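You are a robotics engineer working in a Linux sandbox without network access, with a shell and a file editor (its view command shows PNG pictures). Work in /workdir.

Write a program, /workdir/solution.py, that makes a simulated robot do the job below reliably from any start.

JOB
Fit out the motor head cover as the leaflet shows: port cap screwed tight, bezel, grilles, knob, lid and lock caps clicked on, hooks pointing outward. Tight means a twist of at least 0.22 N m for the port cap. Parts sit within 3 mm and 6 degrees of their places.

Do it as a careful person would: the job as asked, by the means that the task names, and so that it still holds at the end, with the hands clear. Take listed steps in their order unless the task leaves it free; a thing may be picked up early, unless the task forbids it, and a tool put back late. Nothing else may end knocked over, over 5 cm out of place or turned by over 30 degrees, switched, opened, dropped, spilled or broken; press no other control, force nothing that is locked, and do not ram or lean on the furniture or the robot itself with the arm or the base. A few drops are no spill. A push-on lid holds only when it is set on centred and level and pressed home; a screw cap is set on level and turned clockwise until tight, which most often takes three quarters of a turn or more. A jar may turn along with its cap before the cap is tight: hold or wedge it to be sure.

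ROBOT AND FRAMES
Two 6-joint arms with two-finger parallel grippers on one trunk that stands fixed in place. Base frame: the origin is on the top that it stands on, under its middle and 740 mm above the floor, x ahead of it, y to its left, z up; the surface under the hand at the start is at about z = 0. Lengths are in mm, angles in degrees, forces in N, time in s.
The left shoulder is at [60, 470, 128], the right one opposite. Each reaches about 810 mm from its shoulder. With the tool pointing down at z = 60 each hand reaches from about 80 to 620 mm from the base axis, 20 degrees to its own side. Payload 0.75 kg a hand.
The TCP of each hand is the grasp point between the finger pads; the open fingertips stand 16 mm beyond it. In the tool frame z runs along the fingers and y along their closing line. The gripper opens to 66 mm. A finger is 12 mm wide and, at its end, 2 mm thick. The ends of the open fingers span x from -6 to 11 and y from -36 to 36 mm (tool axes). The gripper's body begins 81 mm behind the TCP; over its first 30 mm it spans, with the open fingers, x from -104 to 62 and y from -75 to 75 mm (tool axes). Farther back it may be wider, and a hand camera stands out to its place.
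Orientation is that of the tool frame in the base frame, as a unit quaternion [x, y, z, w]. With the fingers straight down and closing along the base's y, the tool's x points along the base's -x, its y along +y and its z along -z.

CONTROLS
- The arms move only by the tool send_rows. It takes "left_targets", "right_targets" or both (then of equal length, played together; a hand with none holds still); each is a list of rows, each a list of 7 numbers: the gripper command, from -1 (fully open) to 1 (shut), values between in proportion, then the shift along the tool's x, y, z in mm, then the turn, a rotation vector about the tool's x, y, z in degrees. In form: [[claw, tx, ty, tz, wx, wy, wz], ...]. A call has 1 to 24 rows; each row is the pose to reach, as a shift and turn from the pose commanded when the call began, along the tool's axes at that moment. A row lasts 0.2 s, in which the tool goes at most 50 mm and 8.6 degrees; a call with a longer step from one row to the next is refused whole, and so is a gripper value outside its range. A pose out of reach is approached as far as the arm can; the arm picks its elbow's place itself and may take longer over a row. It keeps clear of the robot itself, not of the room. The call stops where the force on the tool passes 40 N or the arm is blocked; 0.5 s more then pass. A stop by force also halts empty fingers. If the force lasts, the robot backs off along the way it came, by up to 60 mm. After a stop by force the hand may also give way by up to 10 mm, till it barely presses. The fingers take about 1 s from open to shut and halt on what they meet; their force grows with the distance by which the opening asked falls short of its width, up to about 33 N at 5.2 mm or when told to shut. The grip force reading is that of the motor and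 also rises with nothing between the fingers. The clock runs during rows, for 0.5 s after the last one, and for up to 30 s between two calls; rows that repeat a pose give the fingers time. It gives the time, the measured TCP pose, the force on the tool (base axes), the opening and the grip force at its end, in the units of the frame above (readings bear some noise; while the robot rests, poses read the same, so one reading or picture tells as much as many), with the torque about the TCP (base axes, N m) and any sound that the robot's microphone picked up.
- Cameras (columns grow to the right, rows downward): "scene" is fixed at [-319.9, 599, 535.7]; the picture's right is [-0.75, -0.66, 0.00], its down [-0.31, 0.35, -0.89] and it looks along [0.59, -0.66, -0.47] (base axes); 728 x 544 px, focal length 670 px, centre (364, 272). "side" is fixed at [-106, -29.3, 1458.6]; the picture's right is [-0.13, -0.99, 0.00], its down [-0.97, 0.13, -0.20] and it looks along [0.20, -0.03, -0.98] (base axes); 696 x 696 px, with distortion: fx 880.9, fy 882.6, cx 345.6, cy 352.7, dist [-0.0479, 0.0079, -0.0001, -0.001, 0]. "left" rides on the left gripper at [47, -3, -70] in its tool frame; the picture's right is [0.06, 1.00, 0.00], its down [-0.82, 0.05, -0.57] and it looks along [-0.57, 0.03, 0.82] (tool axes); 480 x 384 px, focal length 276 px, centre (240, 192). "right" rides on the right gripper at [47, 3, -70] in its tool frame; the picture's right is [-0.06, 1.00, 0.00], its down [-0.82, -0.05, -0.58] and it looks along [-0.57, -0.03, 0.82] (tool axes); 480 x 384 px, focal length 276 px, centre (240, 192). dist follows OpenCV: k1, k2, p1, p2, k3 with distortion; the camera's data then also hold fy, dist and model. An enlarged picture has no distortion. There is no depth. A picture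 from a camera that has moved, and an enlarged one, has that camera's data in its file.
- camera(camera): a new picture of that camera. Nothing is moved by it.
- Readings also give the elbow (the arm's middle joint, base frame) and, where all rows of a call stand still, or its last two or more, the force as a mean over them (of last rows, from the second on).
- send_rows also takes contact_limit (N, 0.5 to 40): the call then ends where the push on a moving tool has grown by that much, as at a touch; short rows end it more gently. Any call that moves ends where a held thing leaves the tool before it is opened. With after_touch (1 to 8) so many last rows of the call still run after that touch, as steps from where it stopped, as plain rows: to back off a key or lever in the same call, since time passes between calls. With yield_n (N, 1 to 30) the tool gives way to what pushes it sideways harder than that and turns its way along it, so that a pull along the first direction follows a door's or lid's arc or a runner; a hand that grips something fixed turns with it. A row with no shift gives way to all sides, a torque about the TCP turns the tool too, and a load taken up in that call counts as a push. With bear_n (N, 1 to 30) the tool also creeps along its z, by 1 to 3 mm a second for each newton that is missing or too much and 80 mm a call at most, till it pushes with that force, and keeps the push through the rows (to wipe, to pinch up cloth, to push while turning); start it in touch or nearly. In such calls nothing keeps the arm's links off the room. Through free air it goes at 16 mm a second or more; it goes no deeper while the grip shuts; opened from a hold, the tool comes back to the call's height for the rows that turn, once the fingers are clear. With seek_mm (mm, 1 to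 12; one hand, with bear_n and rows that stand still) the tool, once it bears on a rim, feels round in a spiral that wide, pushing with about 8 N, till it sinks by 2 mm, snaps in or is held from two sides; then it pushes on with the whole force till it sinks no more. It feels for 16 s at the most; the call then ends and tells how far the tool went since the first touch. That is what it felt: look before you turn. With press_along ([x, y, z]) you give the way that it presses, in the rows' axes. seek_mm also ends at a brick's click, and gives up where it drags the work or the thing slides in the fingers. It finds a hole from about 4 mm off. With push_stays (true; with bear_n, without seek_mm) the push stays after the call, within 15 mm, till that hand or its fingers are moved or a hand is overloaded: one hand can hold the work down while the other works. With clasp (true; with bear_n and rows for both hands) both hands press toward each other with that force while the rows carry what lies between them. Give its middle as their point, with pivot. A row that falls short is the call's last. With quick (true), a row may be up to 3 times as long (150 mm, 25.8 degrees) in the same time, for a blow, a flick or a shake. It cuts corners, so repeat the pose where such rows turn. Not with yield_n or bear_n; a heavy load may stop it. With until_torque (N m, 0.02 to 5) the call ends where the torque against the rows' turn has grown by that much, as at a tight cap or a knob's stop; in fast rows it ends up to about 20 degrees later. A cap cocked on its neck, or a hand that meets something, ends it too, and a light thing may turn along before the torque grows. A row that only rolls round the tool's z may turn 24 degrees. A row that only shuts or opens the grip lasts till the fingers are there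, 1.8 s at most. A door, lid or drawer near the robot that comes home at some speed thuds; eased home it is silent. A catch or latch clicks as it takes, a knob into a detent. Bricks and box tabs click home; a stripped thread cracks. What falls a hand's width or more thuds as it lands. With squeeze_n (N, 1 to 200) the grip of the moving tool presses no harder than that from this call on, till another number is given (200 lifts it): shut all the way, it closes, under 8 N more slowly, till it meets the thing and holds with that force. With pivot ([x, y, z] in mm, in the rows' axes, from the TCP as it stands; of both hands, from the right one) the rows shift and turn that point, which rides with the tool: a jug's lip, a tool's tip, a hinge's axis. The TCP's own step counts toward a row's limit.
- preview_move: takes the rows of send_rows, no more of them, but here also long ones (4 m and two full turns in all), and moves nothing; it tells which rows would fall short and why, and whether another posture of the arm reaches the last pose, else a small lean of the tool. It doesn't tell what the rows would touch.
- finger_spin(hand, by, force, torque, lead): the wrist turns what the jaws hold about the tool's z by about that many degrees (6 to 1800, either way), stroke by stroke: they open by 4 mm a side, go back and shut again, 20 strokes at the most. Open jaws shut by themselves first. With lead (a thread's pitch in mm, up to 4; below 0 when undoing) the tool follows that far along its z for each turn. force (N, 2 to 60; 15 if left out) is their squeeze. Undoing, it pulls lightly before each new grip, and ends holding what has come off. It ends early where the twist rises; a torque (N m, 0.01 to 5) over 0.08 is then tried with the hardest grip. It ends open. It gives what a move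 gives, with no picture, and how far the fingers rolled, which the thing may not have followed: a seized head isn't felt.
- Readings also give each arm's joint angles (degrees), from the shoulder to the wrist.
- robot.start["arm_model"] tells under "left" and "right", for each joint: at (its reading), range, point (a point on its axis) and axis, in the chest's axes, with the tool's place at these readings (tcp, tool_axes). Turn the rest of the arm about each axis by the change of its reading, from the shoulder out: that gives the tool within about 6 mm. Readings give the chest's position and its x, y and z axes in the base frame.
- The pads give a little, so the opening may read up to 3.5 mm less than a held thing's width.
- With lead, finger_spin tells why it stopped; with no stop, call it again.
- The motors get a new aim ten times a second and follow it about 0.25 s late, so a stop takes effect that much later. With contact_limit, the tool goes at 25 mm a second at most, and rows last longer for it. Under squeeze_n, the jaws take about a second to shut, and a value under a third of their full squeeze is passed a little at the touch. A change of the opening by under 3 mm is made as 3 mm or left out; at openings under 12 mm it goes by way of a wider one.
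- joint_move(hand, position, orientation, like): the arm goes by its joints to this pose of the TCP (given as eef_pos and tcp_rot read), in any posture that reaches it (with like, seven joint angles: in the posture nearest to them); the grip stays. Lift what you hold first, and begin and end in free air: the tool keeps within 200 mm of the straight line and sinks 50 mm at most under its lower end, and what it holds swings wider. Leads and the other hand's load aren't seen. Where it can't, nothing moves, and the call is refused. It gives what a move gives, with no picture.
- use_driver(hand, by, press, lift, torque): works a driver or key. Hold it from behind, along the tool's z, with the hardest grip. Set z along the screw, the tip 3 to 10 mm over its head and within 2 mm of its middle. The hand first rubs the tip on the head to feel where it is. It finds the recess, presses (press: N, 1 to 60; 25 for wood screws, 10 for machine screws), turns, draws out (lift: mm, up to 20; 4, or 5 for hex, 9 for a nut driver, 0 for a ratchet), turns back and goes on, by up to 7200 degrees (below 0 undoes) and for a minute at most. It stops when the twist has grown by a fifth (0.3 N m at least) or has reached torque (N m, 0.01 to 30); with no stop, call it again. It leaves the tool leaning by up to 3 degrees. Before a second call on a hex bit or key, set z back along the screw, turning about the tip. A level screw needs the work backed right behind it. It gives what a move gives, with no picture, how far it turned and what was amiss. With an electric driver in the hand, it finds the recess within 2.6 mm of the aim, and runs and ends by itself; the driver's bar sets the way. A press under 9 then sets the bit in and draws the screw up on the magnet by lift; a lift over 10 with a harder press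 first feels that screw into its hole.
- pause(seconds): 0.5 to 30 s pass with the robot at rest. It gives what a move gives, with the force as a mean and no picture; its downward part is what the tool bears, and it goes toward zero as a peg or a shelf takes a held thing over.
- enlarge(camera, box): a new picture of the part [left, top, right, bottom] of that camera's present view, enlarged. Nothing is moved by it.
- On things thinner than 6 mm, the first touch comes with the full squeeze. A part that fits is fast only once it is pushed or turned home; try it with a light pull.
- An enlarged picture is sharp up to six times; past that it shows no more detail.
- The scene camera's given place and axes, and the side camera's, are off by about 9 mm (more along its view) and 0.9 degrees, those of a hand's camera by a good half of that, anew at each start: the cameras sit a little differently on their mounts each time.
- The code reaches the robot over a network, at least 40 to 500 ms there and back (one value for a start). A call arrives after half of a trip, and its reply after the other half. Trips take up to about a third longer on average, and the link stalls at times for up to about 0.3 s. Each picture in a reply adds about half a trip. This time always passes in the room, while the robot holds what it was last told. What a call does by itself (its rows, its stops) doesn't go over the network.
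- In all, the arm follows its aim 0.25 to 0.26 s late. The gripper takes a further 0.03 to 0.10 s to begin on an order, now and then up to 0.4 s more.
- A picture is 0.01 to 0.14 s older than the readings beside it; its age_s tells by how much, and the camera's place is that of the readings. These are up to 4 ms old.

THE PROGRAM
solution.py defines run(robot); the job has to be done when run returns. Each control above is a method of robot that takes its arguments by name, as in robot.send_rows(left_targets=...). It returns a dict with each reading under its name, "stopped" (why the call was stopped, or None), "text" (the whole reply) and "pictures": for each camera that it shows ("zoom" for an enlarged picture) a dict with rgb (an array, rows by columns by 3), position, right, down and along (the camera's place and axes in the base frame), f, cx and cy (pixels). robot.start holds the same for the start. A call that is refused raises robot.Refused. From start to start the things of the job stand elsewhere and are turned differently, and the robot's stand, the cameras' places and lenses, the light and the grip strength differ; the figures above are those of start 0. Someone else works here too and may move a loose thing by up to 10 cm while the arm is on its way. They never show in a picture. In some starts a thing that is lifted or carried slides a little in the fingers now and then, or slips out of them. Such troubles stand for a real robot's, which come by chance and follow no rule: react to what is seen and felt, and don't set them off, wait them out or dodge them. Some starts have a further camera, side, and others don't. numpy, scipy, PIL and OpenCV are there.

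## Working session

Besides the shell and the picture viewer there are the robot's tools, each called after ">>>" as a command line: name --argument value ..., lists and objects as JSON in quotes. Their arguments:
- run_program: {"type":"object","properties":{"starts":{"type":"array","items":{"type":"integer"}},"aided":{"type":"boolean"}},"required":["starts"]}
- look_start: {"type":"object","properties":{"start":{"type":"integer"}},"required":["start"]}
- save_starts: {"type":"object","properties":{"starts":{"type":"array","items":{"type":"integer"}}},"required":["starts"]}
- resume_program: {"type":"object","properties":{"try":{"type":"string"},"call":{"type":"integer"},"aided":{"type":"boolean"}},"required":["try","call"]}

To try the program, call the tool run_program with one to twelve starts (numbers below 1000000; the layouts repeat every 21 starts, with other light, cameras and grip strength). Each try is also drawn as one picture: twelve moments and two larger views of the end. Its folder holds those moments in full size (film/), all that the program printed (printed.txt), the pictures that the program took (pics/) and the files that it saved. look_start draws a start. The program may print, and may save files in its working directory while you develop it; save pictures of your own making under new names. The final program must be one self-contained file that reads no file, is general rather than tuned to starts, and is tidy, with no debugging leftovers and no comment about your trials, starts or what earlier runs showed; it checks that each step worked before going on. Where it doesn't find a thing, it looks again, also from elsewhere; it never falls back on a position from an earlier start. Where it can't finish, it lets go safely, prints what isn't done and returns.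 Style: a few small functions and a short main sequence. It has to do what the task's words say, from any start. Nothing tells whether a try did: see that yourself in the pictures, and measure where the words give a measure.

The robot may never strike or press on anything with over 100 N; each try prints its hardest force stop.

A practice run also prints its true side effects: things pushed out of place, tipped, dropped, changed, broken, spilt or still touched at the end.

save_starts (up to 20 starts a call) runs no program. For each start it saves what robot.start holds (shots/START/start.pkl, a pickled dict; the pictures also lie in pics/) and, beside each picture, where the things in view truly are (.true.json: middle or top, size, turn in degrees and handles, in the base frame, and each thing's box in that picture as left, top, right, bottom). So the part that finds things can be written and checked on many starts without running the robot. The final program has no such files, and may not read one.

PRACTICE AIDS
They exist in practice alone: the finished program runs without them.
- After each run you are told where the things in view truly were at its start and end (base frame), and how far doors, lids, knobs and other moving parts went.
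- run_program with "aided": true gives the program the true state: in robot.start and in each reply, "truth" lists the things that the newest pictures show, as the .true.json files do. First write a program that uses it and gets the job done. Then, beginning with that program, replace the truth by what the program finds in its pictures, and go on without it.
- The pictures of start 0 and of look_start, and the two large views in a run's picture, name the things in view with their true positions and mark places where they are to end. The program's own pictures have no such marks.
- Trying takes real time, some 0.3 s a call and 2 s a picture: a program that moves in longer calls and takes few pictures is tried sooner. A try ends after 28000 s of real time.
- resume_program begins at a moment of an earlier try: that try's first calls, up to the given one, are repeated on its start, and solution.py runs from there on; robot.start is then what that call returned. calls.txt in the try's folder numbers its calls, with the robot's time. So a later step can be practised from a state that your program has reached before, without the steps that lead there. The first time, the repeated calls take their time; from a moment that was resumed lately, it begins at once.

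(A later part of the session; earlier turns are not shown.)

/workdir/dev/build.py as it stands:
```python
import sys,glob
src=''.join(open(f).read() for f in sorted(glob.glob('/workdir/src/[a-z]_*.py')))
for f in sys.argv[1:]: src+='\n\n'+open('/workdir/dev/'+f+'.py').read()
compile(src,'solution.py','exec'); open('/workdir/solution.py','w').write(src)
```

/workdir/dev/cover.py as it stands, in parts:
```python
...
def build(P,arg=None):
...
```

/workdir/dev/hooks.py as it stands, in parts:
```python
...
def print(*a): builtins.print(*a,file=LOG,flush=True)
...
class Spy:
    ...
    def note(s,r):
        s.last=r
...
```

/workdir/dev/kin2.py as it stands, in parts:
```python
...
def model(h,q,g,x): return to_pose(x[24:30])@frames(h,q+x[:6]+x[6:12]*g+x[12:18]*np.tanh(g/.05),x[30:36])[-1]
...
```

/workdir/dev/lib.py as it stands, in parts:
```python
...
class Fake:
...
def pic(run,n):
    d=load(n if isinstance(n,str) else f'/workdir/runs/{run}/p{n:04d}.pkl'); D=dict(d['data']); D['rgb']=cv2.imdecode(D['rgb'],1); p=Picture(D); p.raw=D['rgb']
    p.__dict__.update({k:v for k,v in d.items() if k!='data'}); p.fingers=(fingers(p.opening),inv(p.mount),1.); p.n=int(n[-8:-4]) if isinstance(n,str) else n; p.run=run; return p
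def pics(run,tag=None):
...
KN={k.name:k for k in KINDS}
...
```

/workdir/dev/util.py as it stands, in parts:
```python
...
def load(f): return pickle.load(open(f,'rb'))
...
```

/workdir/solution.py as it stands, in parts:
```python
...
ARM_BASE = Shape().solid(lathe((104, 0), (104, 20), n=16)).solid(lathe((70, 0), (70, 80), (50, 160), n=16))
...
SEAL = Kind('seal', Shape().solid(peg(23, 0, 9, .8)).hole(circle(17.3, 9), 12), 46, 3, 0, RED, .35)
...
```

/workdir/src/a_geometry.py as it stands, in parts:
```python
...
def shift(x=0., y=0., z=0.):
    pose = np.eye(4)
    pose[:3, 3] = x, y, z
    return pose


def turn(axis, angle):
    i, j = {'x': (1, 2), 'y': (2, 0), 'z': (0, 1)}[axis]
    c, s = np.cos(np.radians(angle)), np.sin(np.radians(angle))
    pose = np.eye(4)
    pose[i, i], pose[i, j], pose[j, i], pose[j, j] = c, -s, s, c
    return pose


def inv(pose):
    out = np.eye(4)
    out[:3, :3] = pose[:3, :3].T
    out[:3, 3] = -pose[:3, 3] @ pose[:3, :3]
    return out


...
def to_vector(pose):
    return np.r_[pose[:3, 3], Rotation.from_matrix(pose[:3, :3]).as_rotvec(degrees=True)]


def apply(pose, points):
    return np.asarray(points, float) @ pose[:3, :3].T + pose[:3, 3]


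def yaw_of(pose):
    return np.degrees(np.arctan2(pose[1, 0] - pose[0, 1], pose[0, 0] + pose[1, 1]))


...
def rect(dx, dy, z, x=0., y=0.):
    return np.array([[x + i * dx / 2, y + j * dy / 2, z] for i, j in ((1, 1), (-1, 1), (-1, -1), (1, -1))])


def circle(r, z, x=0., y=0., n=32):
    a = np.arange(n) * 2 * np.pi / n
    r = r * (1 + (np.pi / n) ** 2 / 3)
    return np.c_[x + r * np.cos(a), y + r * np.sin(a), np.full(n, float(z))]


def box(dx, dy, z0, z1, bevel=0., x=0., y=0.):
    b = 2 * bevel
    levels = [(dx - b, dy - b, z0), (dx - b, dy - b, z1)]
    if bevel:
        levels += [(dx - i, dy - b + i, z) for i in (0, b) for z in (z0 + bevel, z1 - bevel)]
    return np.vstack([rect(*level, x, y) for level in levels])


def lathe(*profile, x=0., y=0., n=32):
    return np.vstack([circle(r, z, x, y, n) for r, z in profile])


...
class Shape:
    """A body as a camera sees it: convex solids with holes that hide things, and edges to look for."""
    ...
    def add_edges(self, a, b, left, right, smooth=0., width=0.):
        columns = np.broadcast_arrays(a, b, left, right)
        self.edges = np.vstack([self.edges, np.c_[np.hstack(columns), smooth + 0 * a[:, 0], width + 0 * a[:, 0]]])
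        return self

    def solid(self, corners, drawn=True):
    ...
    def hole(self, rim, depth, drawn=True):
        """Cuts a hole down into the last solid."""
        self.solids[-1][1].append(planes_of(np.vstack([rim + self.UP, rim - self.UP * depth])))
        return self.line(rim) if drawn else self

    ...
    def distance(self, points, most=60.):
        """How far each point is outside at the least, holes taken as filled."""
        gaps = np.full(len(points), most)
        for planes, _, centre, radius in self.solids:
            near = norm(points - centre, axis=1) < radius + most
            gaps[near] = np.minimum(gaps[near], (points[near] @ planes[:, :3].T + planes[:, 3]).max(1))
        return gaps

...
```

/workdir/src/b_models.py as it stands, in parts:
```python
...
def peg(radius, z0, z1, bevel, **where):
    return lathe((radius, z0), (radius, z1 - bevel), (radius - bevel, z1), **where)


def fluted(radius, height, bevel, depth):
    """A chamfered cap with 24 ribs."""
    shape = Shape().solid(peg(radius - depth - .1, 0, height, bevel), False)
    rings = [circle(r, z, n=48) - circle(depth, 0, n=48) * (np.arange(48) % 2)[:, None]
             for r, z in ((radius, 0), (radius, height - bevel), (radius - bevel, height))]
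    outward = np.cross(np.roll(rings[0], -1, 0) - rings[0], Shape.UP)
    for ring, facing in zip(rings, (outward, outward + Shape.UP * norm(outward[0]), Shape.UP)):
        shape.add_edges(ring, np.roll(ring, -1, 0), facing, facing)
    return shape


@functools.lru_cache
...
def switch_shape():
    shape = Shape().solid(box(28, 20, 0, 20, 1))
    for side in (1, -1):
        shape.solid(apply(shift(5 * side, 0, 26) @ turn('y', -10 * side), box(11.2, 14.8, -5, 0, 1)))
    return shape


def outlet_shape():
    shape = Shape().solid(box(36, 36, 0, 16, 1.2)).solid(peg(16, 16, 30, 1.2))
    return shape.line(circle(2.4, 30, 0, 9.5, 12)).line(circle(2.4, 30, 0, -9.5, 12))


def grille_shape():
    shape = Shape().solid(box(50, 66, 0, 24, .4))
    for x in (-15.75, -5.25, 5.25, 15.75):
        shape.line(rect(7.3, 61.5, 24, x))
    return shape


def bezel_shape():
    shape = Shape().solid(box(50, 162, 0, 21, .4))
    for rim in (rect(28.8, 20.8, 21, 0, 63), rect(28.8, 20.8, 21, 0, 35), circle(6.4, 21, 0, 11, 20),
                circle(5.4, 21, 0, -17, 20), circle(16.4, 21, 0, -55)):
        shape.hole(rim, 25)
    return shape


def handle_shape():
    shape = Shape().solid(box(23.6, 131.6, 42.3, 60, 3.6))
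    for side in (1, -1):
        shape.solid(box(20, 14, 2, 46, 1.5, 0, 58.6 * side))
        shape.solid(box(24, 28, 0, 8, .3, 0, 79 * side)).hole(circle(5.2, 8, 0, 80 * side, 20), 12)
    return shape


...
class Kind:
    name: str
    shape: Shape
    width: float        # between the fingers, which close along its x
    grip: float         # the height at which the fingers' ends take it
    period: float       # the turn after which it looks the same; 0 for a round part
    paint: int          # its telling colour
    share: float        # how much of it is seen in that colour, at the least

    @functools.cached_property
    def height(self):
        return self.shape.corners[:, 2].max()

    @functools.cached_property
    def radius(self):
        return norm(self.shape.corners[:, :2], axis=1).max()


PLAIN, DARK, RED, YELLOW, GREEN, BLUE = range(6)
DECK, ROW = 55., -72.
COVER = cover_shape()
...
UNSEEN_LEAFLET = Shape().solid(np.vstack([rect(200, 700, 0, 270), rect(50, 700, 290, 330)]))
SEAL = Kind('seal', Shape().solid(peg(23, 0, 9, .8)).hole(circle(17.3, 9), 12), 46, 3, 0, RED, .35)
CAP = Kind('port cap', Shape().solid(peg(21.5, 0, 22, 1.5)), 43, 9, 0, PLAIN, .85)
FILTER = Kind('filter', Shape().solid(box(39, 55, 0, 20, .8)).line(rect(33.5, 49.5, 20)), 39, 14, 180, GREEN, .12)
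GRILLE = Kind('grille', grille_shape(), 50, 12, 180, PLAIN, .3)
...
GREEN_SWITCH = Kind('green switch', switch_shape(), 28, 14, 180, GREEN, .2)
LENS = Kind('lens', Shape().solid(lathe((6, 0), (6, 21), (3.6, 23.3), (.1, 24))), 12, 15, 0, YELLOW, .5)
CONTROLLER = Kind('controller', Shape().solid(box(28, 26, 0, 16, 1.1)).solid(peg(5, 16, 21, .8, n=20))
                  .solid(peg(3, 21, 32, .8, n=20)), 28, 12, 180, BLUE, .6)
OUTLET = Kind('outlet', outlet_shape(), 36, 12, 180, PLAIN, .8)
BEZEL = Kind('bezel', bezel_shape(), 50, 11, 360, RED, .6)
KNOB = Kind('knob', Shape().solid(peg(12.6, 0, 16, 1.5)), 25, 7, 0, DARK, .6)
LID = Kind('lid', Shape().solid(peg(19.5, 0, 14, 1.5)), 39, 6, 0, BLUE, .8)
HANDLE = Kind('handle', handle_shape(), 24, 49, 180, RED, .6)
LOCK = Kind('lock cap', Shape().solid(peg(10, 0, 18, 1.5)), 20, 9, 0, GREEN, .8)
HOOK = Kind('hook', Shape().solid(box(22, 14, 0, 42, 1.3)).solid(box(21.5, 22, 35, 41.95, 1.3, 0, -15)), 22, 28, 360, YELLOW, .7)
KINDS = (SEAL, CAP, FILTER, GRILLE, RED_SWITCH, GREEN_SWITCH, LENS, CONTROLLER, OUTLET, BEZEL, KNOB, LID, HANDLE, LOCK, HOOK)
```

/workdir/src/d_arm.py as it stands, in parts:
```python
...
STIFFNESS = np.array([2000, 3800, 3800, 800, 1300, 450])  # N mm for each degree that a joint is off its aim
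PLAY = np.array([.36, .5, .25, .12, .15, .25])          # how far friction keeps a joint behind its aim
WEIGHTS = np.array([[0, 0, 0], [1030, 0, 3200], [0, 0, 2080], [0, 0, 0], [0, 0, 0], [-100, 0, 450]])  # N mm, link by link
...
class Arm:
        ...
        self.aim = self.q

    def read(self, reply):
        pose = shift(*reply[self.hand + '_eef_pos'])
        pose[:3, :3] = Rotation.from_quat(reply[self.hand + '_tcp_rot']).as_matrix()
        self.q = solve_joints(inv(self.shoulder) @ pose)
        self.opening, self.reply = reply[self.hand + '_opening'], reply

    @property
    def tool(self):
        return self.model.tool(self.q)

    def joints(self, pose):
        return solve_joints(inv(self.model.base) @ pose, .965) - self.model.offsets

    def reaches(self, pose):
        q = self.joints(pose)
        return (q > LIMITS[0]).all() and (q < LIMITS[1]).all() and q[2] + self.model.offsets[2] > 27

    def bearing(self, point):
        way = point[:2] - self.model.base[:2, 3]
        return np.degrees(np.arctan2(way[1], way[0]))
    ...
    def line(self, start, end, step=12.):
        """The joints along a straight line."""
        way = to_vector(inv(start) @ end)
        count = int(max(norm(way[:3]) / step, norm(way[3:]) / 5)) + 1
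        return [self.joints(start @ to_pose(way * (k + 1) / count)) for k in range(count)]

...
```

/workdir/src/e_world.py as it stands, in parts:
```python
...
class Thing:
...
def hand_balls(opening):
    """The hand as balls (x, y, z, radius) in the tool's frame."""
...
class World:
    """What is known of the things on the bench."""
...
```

View /tmp/m1.png

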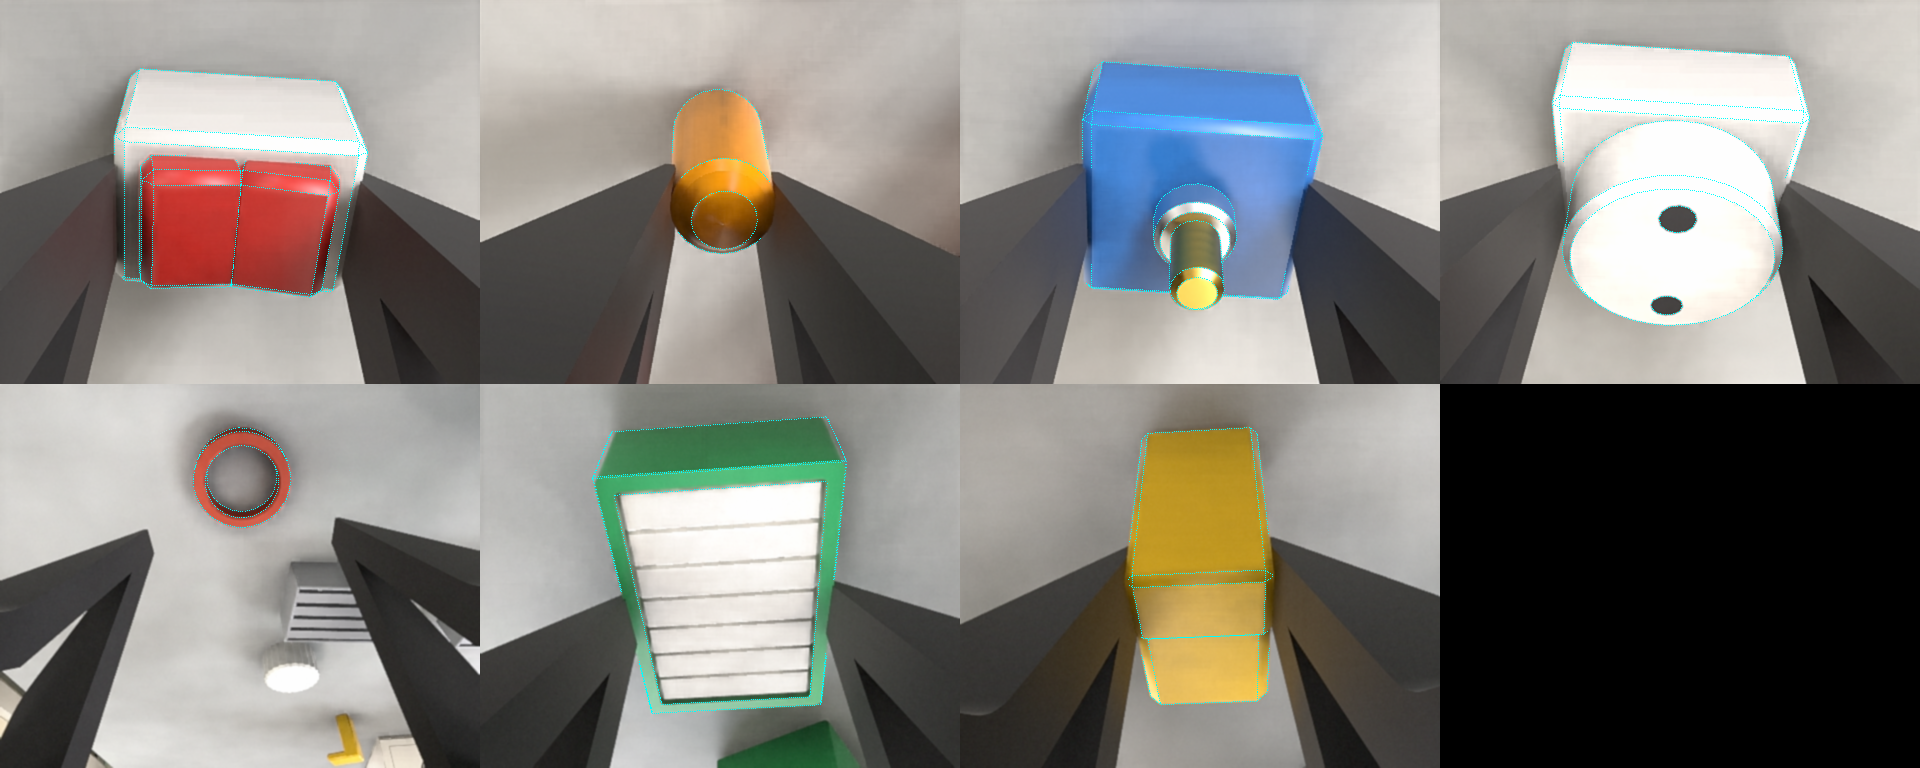

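View /tmp/m2.png

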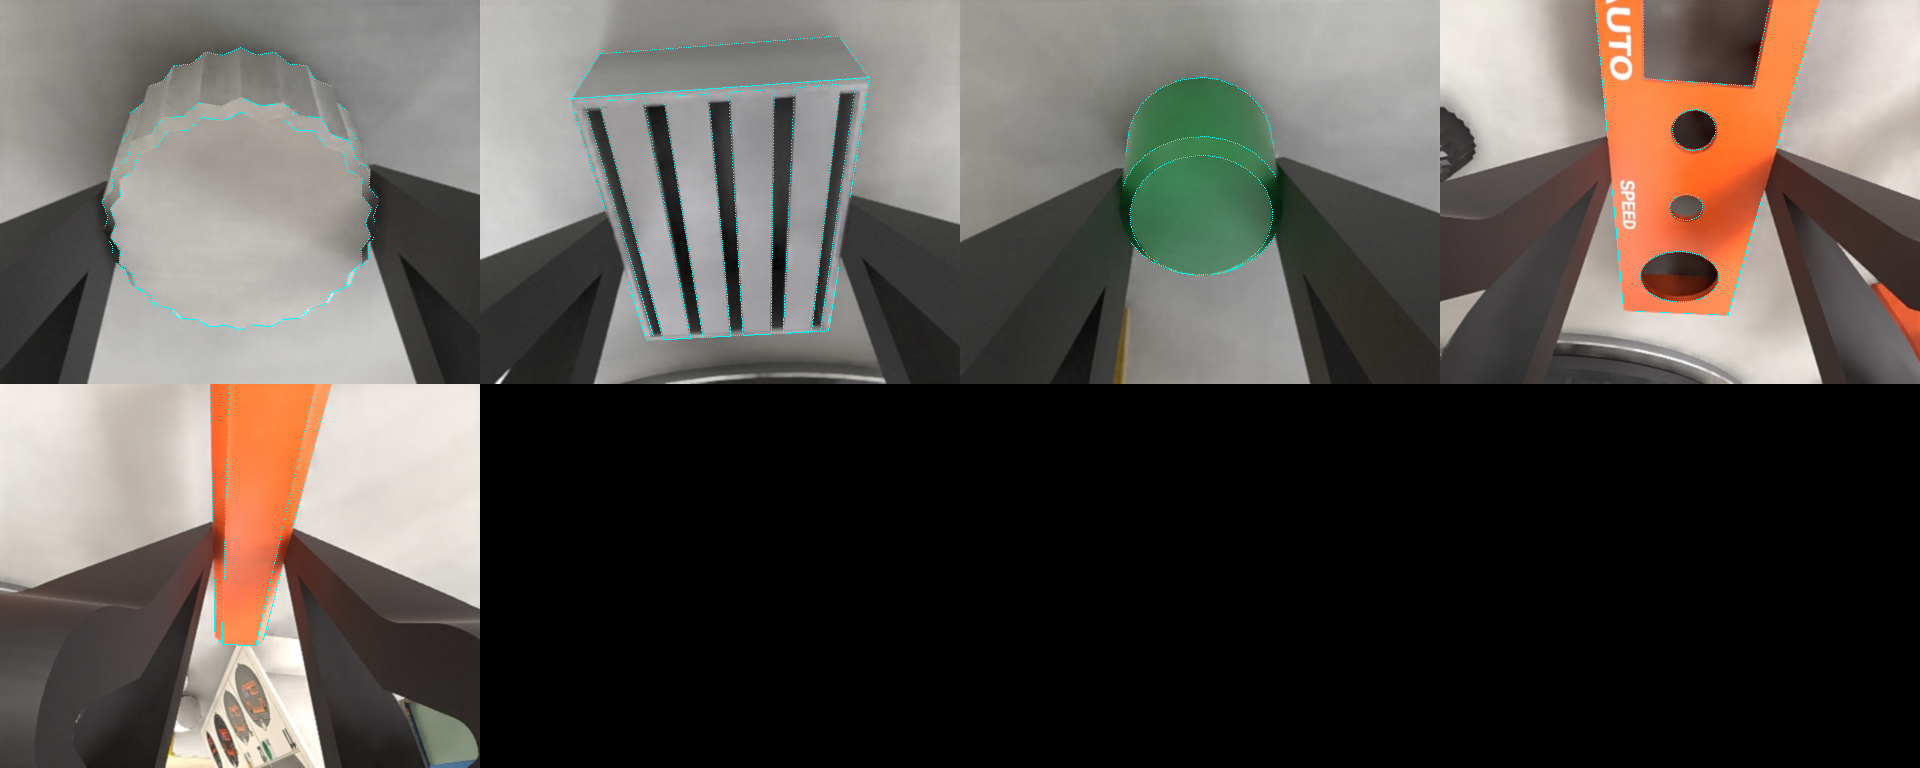

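```bash
cd /workdir && python3 - <<'E'
import json
seen={}
for n in range(0,6):
  for c in('side','scene','left','right'):
    try: J=json.load(open(f'shots/{n}/pics/000_{c}.true.json'))
    except: continue
    for t in J['things']: seen.setdefault(t['name'],t)
for k,t in seen.items(): print(k,{a:b for a,b in t.items() if a not in('name','box','centre')})
E
```

```text
red rocker switch {'size': [20.0, 28.0, 27.0], 'yaw': -77.0, 'tilt': 0, 'foot_top_z': [0.0, 27.0]}
green rocker switch {'size': [20.0, 28.0, 27.0], 'yaw': -89.0, 'tilt': 0, 'foot_top_z': [0.0, 27.0]}
pilot lens {'size': [12.0, 12.0, 24.0], 'yaw': -80.0, 'tilt': 0, 'foot_top_z': [0.0, 24.0]}
speed controller {'size': [26.0, 28.0, 32.0], 'yaw': -77.0, 'tilt': 0, 'foot_top_z': [0.0, 32.0]}
tool outlet {'size': [36.0, 36.0, 30.0], 'yaw': -79.0, 'tilt': 0, 'foot_top_z': [0.0, 30.0]}
port seal {'size': [46.0, 46.0, 9.0], 'yaw': -110.0, 'tilt': 0, 'foot_top_z': [0.0, 9.0]}
cover handle {'size': [186.0, 24.0, 60.0], 'yaw': -103.0, 'tilt': 0, 'foot_top_z': [0.0, 60.0], 'handles': [[424.0, 185.0, 51.0]]}
exhaust filter {'size': [55.0, 39.0, 20.0], 'yaw': -99.0, 'tilt': 0, 'foot_top_z': [0.0, 20.0]}
cord hook {'size': [33.0, 22.0, 42.0], 'yaw': 81.0, 'tilt': 0, 'foot_top_z': [0.0, 42.0]}
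switch bezel {'size': [162.0, 50.0, 21.0], 'yaw': -92.0, 'tilt': 0, 'foot_top_z': [0.0, 21.0]}
speed knob {'size': [26.0, 26.0, 16.0], 'yaw': -115.0, 'tilt': 0, 'foot_top_z': [0.0, 16.0]}
outlet lid {'size': [39.0, 39.0, 14.0], 'yaw': -102.0, 'tilt': 0, 'foot_top_z': [0.0, 14.0]}
port cap {'size': [44.0, 44.0, 22.0], 'yaw': -72.0, 'tilt': 0, 'foot_top_z': [0.0, 22.0]}
exhaust grille {'size': [66.0, 50.0, 24.0], 'yaw': -72.0, 'tilt': 0, 'foot_top_z': [0.0, 24.0]}
```

```bash
cd /workdir && grep -E "^==|push|snap|spin|seated" runs/012_start6/log.txt | cut -c1-170 | awk '/^==/{p=($0~/seal|cap|grille|bezel|knob|lid|handle/)} p' | head -70
```

```text
== seal right lean 5 66 t 140.9 122
   push 6 [ 0.19 -0.88 17.32 -0.1   0.01 -0.02] [2.0, 3.6, 9.3]
   push 25 [ 0.33 -0.87 16.02 -0.09  0.01 -0.12] [-1.1, -2.5, 26.8]
   [142] seated 0.28 [ 0.75  0.51  6.36 -0.91 -0.63 -0.12] []
   [143] seated 0.17 [ 0.19 -0.37 -1.77 -0.3   1.14  0.15] [([74.0, 86.0], 3)]
== port cap right lean 5 65 t 223.5 198
   push 6 [ 2.01 -0.31 17.54  0.15 -0.84  0.05] [-0.2, -1.6, 5.7]
  [187] finger_spin {'stopped': 'the grip shut on nothing', 'fingers rolled': 151.0, 'strokes': 3}
   spin t: 347.6
   [192] seated 0.42 [ 0.19 -1.81  5.46  0.34  4.86  0.02] []
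   [193] seated 0.28 [-0.22 -1.67  4.98  0.84  3.86  0.8 ] [([-7.0, 51.0], 90)]
== grille right lean 10 66 t 464.9 426
   push 6 [ 1.77 -1.13 12.2   0.06 -0.23 -0.44] [-5.4, -5.6, 5.4]
  [293] send_rows {'heard': 'snap'}
   push 25 [ 0.83 -4.77 -0.76 -1.4   0.4  -0.27] [3.8, 6.9, 25.3]
   [299] seated 0.50 [ 0.7  -2.96  1.44  0.36  0.25 -0.46] []
   [300] seated 0.26 [ 0.64 -0.72  1.9   0.89  0.4  -0.52] [([56.0, 80.0], 0)]
== grille right lean 0 66 t 501.6 461
   push 6 [-0.18 -0.33 14.83  0.1   0.1   0.2 ] [0.1, 0.5, 2.6]
   push 25 [-0.18 -1.18 11.69 -0.22  0.26  0.04] [-3.8, -3.0, 25.3]
   [348] seated 0.54 [ 0.05  0.49 12.93  0.78 -0.11  0.03] []
   [349] seated 0.47 [-0.   -0.97 15.03 -1.62 -0.11  0.11] [([56.0, 80.0], 0)]
== bezel left lean 0 66 t 890.8 820
   push 6 [-0.44  0.71  2.84  0.4   0.02  0.07] [1.2, -3.7, 6.1]
  [599] send_rows {'heard': 'snap'}
   push 25 [-0.63  0.15  1.71  0.07  0.01  0.08] [-1.1, 4.8, 25.4]
   [605] seated 0.73 [-0.39  0.47  2.5   0.36 -0.63  0.03] []
   [606] seated 0.73 [-0.39  0.48  2.49  0.35 -0.64  0.02] [([56.0, 77.0], 0)]
== knob left lean 10 47 t 930.8 862
   push 6 [-2.06  1.06  6.02  0.41  0.68  0.18] [-0.8, 2.1, 1.0]
  [649] send_rows {'heard': 'snap'}
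   push 25 [-1.59  0.06  1.9   0.17  0.59  0.19] [1.6, -4.7, 25.6]
   [655] seated 0.47 [-0.44 -0.47  1.64 -0.18 -0.23 -0.27] []
   [656] seated 0.16 [-0.81 -0.44  1.72  0.98  0.4   0.95] [([78.0, 94.0], 0)]
== lid left lean 15 61 t 999.8 937
   push 6 [-1.19 -0.1   1.9   0.08  0.1   0.11] [-1.4, 3.6, 3.3]
  [699] send_rows {'heard': 'snap'}
   push 25 [-1.35  0.18 -2.37  0.47  0.23  0.02] [0.6, -0.2, 25.3]
   [705] seated 0.70 [-0.55 -0.56  1.16  0.07 -0.39 -0.17] []
   [706] seated 0.68 [-0.59 -0.8   0.82  0.08 -0.14 -0.4 ] [([77.0, 91.0], 0)]
== handle left lean 15 46 t 1073.5 1027
   push 6 [-1.18  0.59  5.85  0.55  0.27 -0.18] [-3.3, 2.8, -0.9]
   push 25 [-1.48  0.77  0.34  0.79  0.19 -0.15] [4.5, -6.8, 30.6]
   [740] seated 0.69 [-0.38  0.74  1.29  0.37 -0.7  -0.33] []
   [741] seated 0.68 [-0.4   0.79  1.41  0.51 -0.69 -0.32] [([56.0, 116.0], 0)]
== lock cap right lean 5 42 t 579.0 1081
   push 6 [-1.12 -0.17  1.88  0.09  0.6  -0.13] [-3.1, -5.6, 3.3]
  [772] send_rows {'heard': 'snap'}
   push 25 [-1.02 -0.52 -4.02  0.1   0.6  -0.27] [1.4, 3.5, 26.1]
   [778] seated 0.45 [-0.3  -0.09  0.87 -2.34  0.64  0.05] []
   [779] seated 0.54 [ 0.3   0.14 -0.01  0.9  -1.62 -0.09] []
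== lock cap right lean 5 42 t 1178.7 1153
   push 6 [ 1.08 -0.56 10.75  0.1  -0.38 -0.23] [-1.1, -0.9, 4.5]
  [823] send_rows {'heard': 'snap'}
   push 25 [-2.59 -0.59  0.64 -0.26  1.22  0.07] [0.1, 1.8, 16.2]
   [829] seated 0.50 [-0.96  0.05 -0.58  0.25 -1.03  0.11] []
   [830] seated 0.66 [-1.56 -0.24  0.65  0.2  -0.13  0.12] []
```

```bash
cd /workdir && python3 - <<'E'
import re
p='src/b_models.py'; s=open(p).read()
s=s.replace("""        shape.add_edges(ring, np.roll(ring, -1, 0), facing, facing)
    return shape
""","""        shape.add_edges(ring, np.roll(ring, -1, 0), facing, facing)
    across = np.cross(np.roll(rings[0], -2, 0) - rings[0], Shape.UP)[::2]
    return shape.add_edges(rings[0][::2], rings[1][::2], across, np.roll(across, 1, 0), 1.)
""")
s=s.replace("box(28, 20, 0, 20, 1))","box(28, 20, 0, 22, 1.2))")
s=s.replace("apply(shift(5 * side, 0, 26) @ turn('y', -10 * side), box(11.2, 14.8, -5, 0, 1))","apply(shift(4.6 * side, 0, 26.4) @ turn('y', -7.5 * side), box(11.6, 15.1, -6, 0, 1.2))")
s=s.replace("box(36, 36, 0, 16, 1.2)).solid(peg(16, 16, 30, 1.2))","box(36, 36, 0, 17, 1.2)).solid(peg(16, 17, 30, 1.2))").replace("circle(2.4, 30,","circle(2.45, 30,")
s=s.replace("""    shape = Shape().solid(box(50, 66, 0, 24, .4))
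    for x in (-15.75, -5.25, 5.25, 15.75):
        shape.line(rect(7.3, 61.5, 24, x))
""","""    shape = Shape().solid(box(49.8, 65.7, 0, 23.9))
    for x, width in ((-21.4, 2.6), (-10.88, 3.3), (0, 3.3), (10.88, 3.3), (21.4, 2.6)):
        shape.line(rect(width, 61.5, 24.2, x))
""")
s=s.replace("""    shape = Shape().solid(box(50, 162, 0, 21, .4))
    for rim in (rect(28.8, 20.8, 21, 0, 63), rect(28.8, 20.8, 21, 0, 35), circle(6.4, 21, 0, 11, 20),
                circle(5.4, 21, 0, -17, 20), circle(16.4, 21, 0, -55)):
        shape.hole(rim, 25)
""","""    shape = Shape().solid(box(50.4, 162.4, 0, 21))
    for rim in (rect(29, 21, 21, 0, 63), rect(29, 21, 21, 0, 35), circle(6.5, 21, 0, 11, 20),
                circle(5.8, 21, 0, -17, 20), circle(16.7, 21, 0, -55)):
        shape.hole(rim, 25).line(rim - 2 * Shape.UP)
""")
s=s.replace("box(23.6, 131.6, 42.3, 60, 3.6)","box(24, 132, 42.3, 60, 3.9)")
s=s.replace("DECK, ROW = 55., -72.","DECK, ROW = 56., -72.")
s=s.replace("Shape().solid(peg(23, 0, 9, .8)).hole(circle(17.3, 9), 12)","Shape().solid(lathe((23, 0), (23, 9))).hole(circle(17.4, 9), 12)")
s=s.replace("Shape().solid(peg(21.5, 0, 22, 1.5)), 43, 9, 0,","fluted(22, 22, 1.5, 1), 44, 9, 15,")
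s=s.replace("box(39, 55, 0, 20, .8)).line(rect(33.5, 49.5, 20))","box(39.2, 55.3, 0, 20)).line(rect(33.6, 49.5, 20))")
s=s.replace("lathe((6, 0), (6, 21), (3.6, 23.3), (.1, 24))","lathe((6, 0), (6, 21.6), (3.6, 24))")
s=s.replace("""box(28, 26, 0, 16, 1.1)).solid(peg(5, 16, 21, .8, n=20))
                  .solid(peg(3, 21, 32""","""box(28, 26, 0, 17, 1.2)).solid(peg(5, 17, 22, .8, n=20))
                  .solid(peg(3, 22, 32""")
s=s.replace("Shape().solid(peg(12.6, 0, 16, 1.5)), 25, 7, 0,","fluted(13, 16, 1.5, .83), 26, 7, 15,")
s=s.replace("peg(19.5, 0, 14, 1.5)","peg(19.5, 0, 14, 1.6)").replace("peg(10, 0, 18, 1.5)","peg(10, 0, 18, 1.6)")
s=s.replace("box(22, 14, 0, 42, 1.3)).solid(box(21.5, 22, 35, 41.95, 1.3, 0, -15))","box(22, 14, 0, 42, 1.2)).solid(box(21.9, 22, 35, 41.95, 1.6, 0, -15))")
open(p,'w').write(s)
p='src/d_arm.py'; s=open(p).read()
s=s.replace("PLAY = np.array([.36, .5, .25, .12, .15, .25])  ","PLAY = np.array([.36, .58, .45, .12, .05, .25]) ")
open(p,'w').write(s)
E
cat dev/t8.py dev/util.py
```

```text
from lib import *
ORDER=(BEZEL,HANDLE,SEAL,RED_SWITCH,FILTER,FILTER,LOCK,LOCK,GREEN_SWITCH,HOOK,HOOK,LENS,LID,CONTROLLER,GRILLE,GRILLE,KNOB,CAP,OUTLET)
for s in map(int,sys.argv[1:]):
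    P,M,w,B=scene(f'011_start{s}'); t=time.time()
    w.fixtures['leaflet']=LEAFLET,find_leaflet([p for p in P if p.tag=='leaf'])
    TR=[(NAMES[t['name']],B@truthpose(t)) for t in truth(s)]; S=[p for p in P if p.tag in('survey','leaf')]; out=[]
    for k in ORDER:
        sc,th=find(w,k,S)
        if th is None: out.append(k.name+' NONE'); continue
        d,kk,T=min(((norm(T[:2,3]-th.pose[:2,3]),k,T) for k,T in TR),key=lambda x:x[0])
        ok=kk is k and alike(k,T,th.pose,15,8) or k in(LOCK,GRILLE) and d>25
        out.append('%.2f'%sc+('' if ok else f'({k.name} BAD {kk.name} {d:.0f})')); w.things.append(th)
    print(s,*out,'%.0fs'%(time.time()-t)); pickle.dump([(t.kind.name,t.pose) for t in w.things],open(f'/workdir/runs/011_start{s}/found.pkl','wb'))
import sys,glob,pickle,json,time
import numpy as np, cv2
from PIL import Image
np.set_printoptions(precision=2,suppress=True,linewidth=200)
def load(f): return pickle.load(open(f,'rb'))
def sheet(ims,cols,out='/workdir/pics/m.png',size=(480,384)):
    W=Image.new('RGB',(size[0]*cols,size[1]*((len(ims)+cols-1)//cols)))
    for i,m in enumerate(ims): W.paste(Image.fromarray(m).resize(size,Image.LANCZOS),((i%cols)*size[0],(i//cols)*size[1]))
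    W.save(out)
def source(): return ''.join(open(f).read() for f in sorted(glob.glob('/workdir/src/[a-y]_*.py')))
```

```bash
cd /workdir && python3 - <<'E'
p='dev/lib.py'; s=open(p).read()
s=s.replace("p.run=run; return p","p.run=run; p.pose=shift(z=1.*(run<'015'))@p.pose; return p")
open(p,'w').write(s)
p='src/b_models.py'; s=open(p).read()
s=s.replace("""    @functools.cached_property
    def height(self):""","""    @property
    def round(self):
        return self.period < 90

    @functools.cached_property
    def height(self):""").replace("# the turn after which it looks the same; 0 for a round part","# the turn after which it looks the same; 0 for a smooth round part")
open(p,'w').write(s)
E
cd dev && (timeout 560 python3 t8.py 0 3 6 7 10 > /tmp/a.txt 2>&1 & timeout 560 python3 t8.py 12 13 14 16 18 > /tmp/b.txt 2>&1; wait; cat /tmp/a.txt /tmp/b.txt)
```

```text
0 0.62 0.39 0.68 0.36 0.65 0.65 0.55 0.50 0.39 0.48 0.43 0.44 0.50 0.51 0.71 0.71 0.23 0.43 0.30 17s
3 0.55 0.42 0.65 0.34 0.52 0.43 0.46 0.46 0.33 0.38 0.34 0.40 0.47 0.49 0.64 0.62 0.21 0.30 0.35 17s
6 0.68 0.49 0.72 0.37 0.62 0.47 0.52 0.50 0.38 0.43 0.37 0.50 0.56 0.54 0.69 0.66 0.26 0.40 0.35 16s
7 0.63 0.42 0.67 0.35 0.52 0.50 0.49 0.46 0.31 0.40 0.38 0.39 0.51 0.51 0.64 0.63 0.25 0.36 0.33 16s
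10 0.68 0.47 0.70 0.42 0.60 0.53 0.58 0.56 0.39 0.45 0.42 0.56 0.56 0.57 0.75(grille BAD grille 16) 0.72 0.29 0.35 0.39 18s
12 0.65 0.50 0.68 0.38 0.59 0.57 0.50 0.48 0.40 0.43 0.41 0.49 0.54 0.54 0.69 0.65 0.27 0.36 0.31 17s
13 0.49 0.35 0.70 0.32 0.56 0.50 0.50 0.50 0.27 0.42 0.39 0.44 0.49 0.46 0.67 0.67 0.26 0.34 0.27 16s
14 0.69 0.41 0.59 0.38 0.53 0.51 0.48 0.43 0.40 0.38 0.34 0.52 0.56 0.55 0.63 0.61 0.24 0.31 0.43 17s
16 0.68 0.49 0.62 0.44 0.50 0.48 0.49 0.49 0.39 0.39 0.36 0.56 0.58 0.53 0.65 0.65 0.26 0.35 0.39 18s
18 0.62 0.48(handle BAD handle 15) 0.65 0.41 0.53 0.45 0.44 0.43 0.37 0.39 0.37 0.44 0.52 0.51 0.64 0.63 0.26 0.33 0.32 17s
```

```bash
cd /workdir && grep -v cover runs/012_start16/log.txt | head -24 | cut -c1-330; cd dev; python3 - <<'E'
from lib import *
R='012_start16'; M=load(f'/workdir/runs/{R}/models.pkl')
fs=sorted(glob.glob(f'/workdir/runs/{R}/p0[01]*.pkl')); p=[pic(R,f) for f in fs if load(f)['tag'].startswith('pick')][0]
w=World(); w.things=[Thing(KN[n],T) for n,T,_ in p.things]; a=Arm(Fake(16),'right'); a.model.__dict__.update(M['right'])
b=a.model.base; st=shift(*b[:2,3])@turn('z',yaw_of(b))
for t in w.things:
    if t.kind is SEAL: print((inv(st)@t.pose)[:3,3])
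T=p.pose@inv(p.mount); print(p.tag,p.q,to_vector(inv(st)@T)); B=hand_balls(66)
for dz in 0,-20,-40: print(dz,(ARM_BASE.distance(apply(inv(st)@shift(z=dz)@T,B[:,:3]))-B[:,3])[:12])
E
```

```text
found 19
== seal right lean 5 66 t 136.1 124
   [99] seen 0.49 [ 0.04  1.38 -1.94  0.12 -0.01 -0.  ]
  [100] SHORT ["right hand out of reach, approached as far as the arm can: row 1 (row 1: the arm would meet the robot's body; short by 11.0 mm and 0.0 degrees)"]
g.pose@grasp); print('   over',err(arm,over@thing.pose@grasp))
    ~~~~~~~~~~^^^^^^^^^^^^^^^^^^^^^^^^^^^^^^^^^^^^^^^^^^
  File "solution.py", line 581, in follow
    self.send(self.aims_along(path), **options)
    ~~~~~~~~~^^^^^^^^^^^^^^^^^^^^^^^^^^^^^^^^^^
  File "solution.py", line 558, in send
    raise Trouble(self.reply['stopped'] or 'a move fell short')
<run_path>.Trouble: a move fell short

== port cap right lean 5 65 t 160.7 136
   [104] seen 0.31 [-0.71  0.15 -1.51  0.02  0.01  0.  ]
   over [-0.5   0.36  0.67 -0.1   0.   -0.15]
   [107] seen 0.22 [ 0.04  0.07 -0.56  0.03 -0.01 -0.  ]
   refound 0.32744120467792853
== port cap right lean 5 65 t 169.5 143
   [111] seen 0.29 [ 0.55  0.34 -2.09  0.08 -0.06 -0.  ]
   over [ 1.51 -0.4   0.5   0.24 -0.35 -0.26]
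   [114] seen 0.22 [-0.24 -0.05 -0.48  0.02  0.02 -0.  ]
   refound 0.3137973019975493
== port cap right lean 5 65 t 176.6 148
[ 55.4  124.26   0.67]
pick seal [ 64.09 -39.73 155.71   0.8   60.12 -26.66] [  55.13  128.85   67.55 -124.71  124.46    5.45]
0 [32.   32.   32.   32.   32.   32.   30.   18.   24.7  22.   22.   31.64]
-20 [32.   32.   32.   32.   32.   32.   30.   13.18 19.88 22.   22.   29.9 ]
-40 [32.   32.   32.   32.   32.   32.   30.    8.36 15.06 22.   22.   29.9 ]
```

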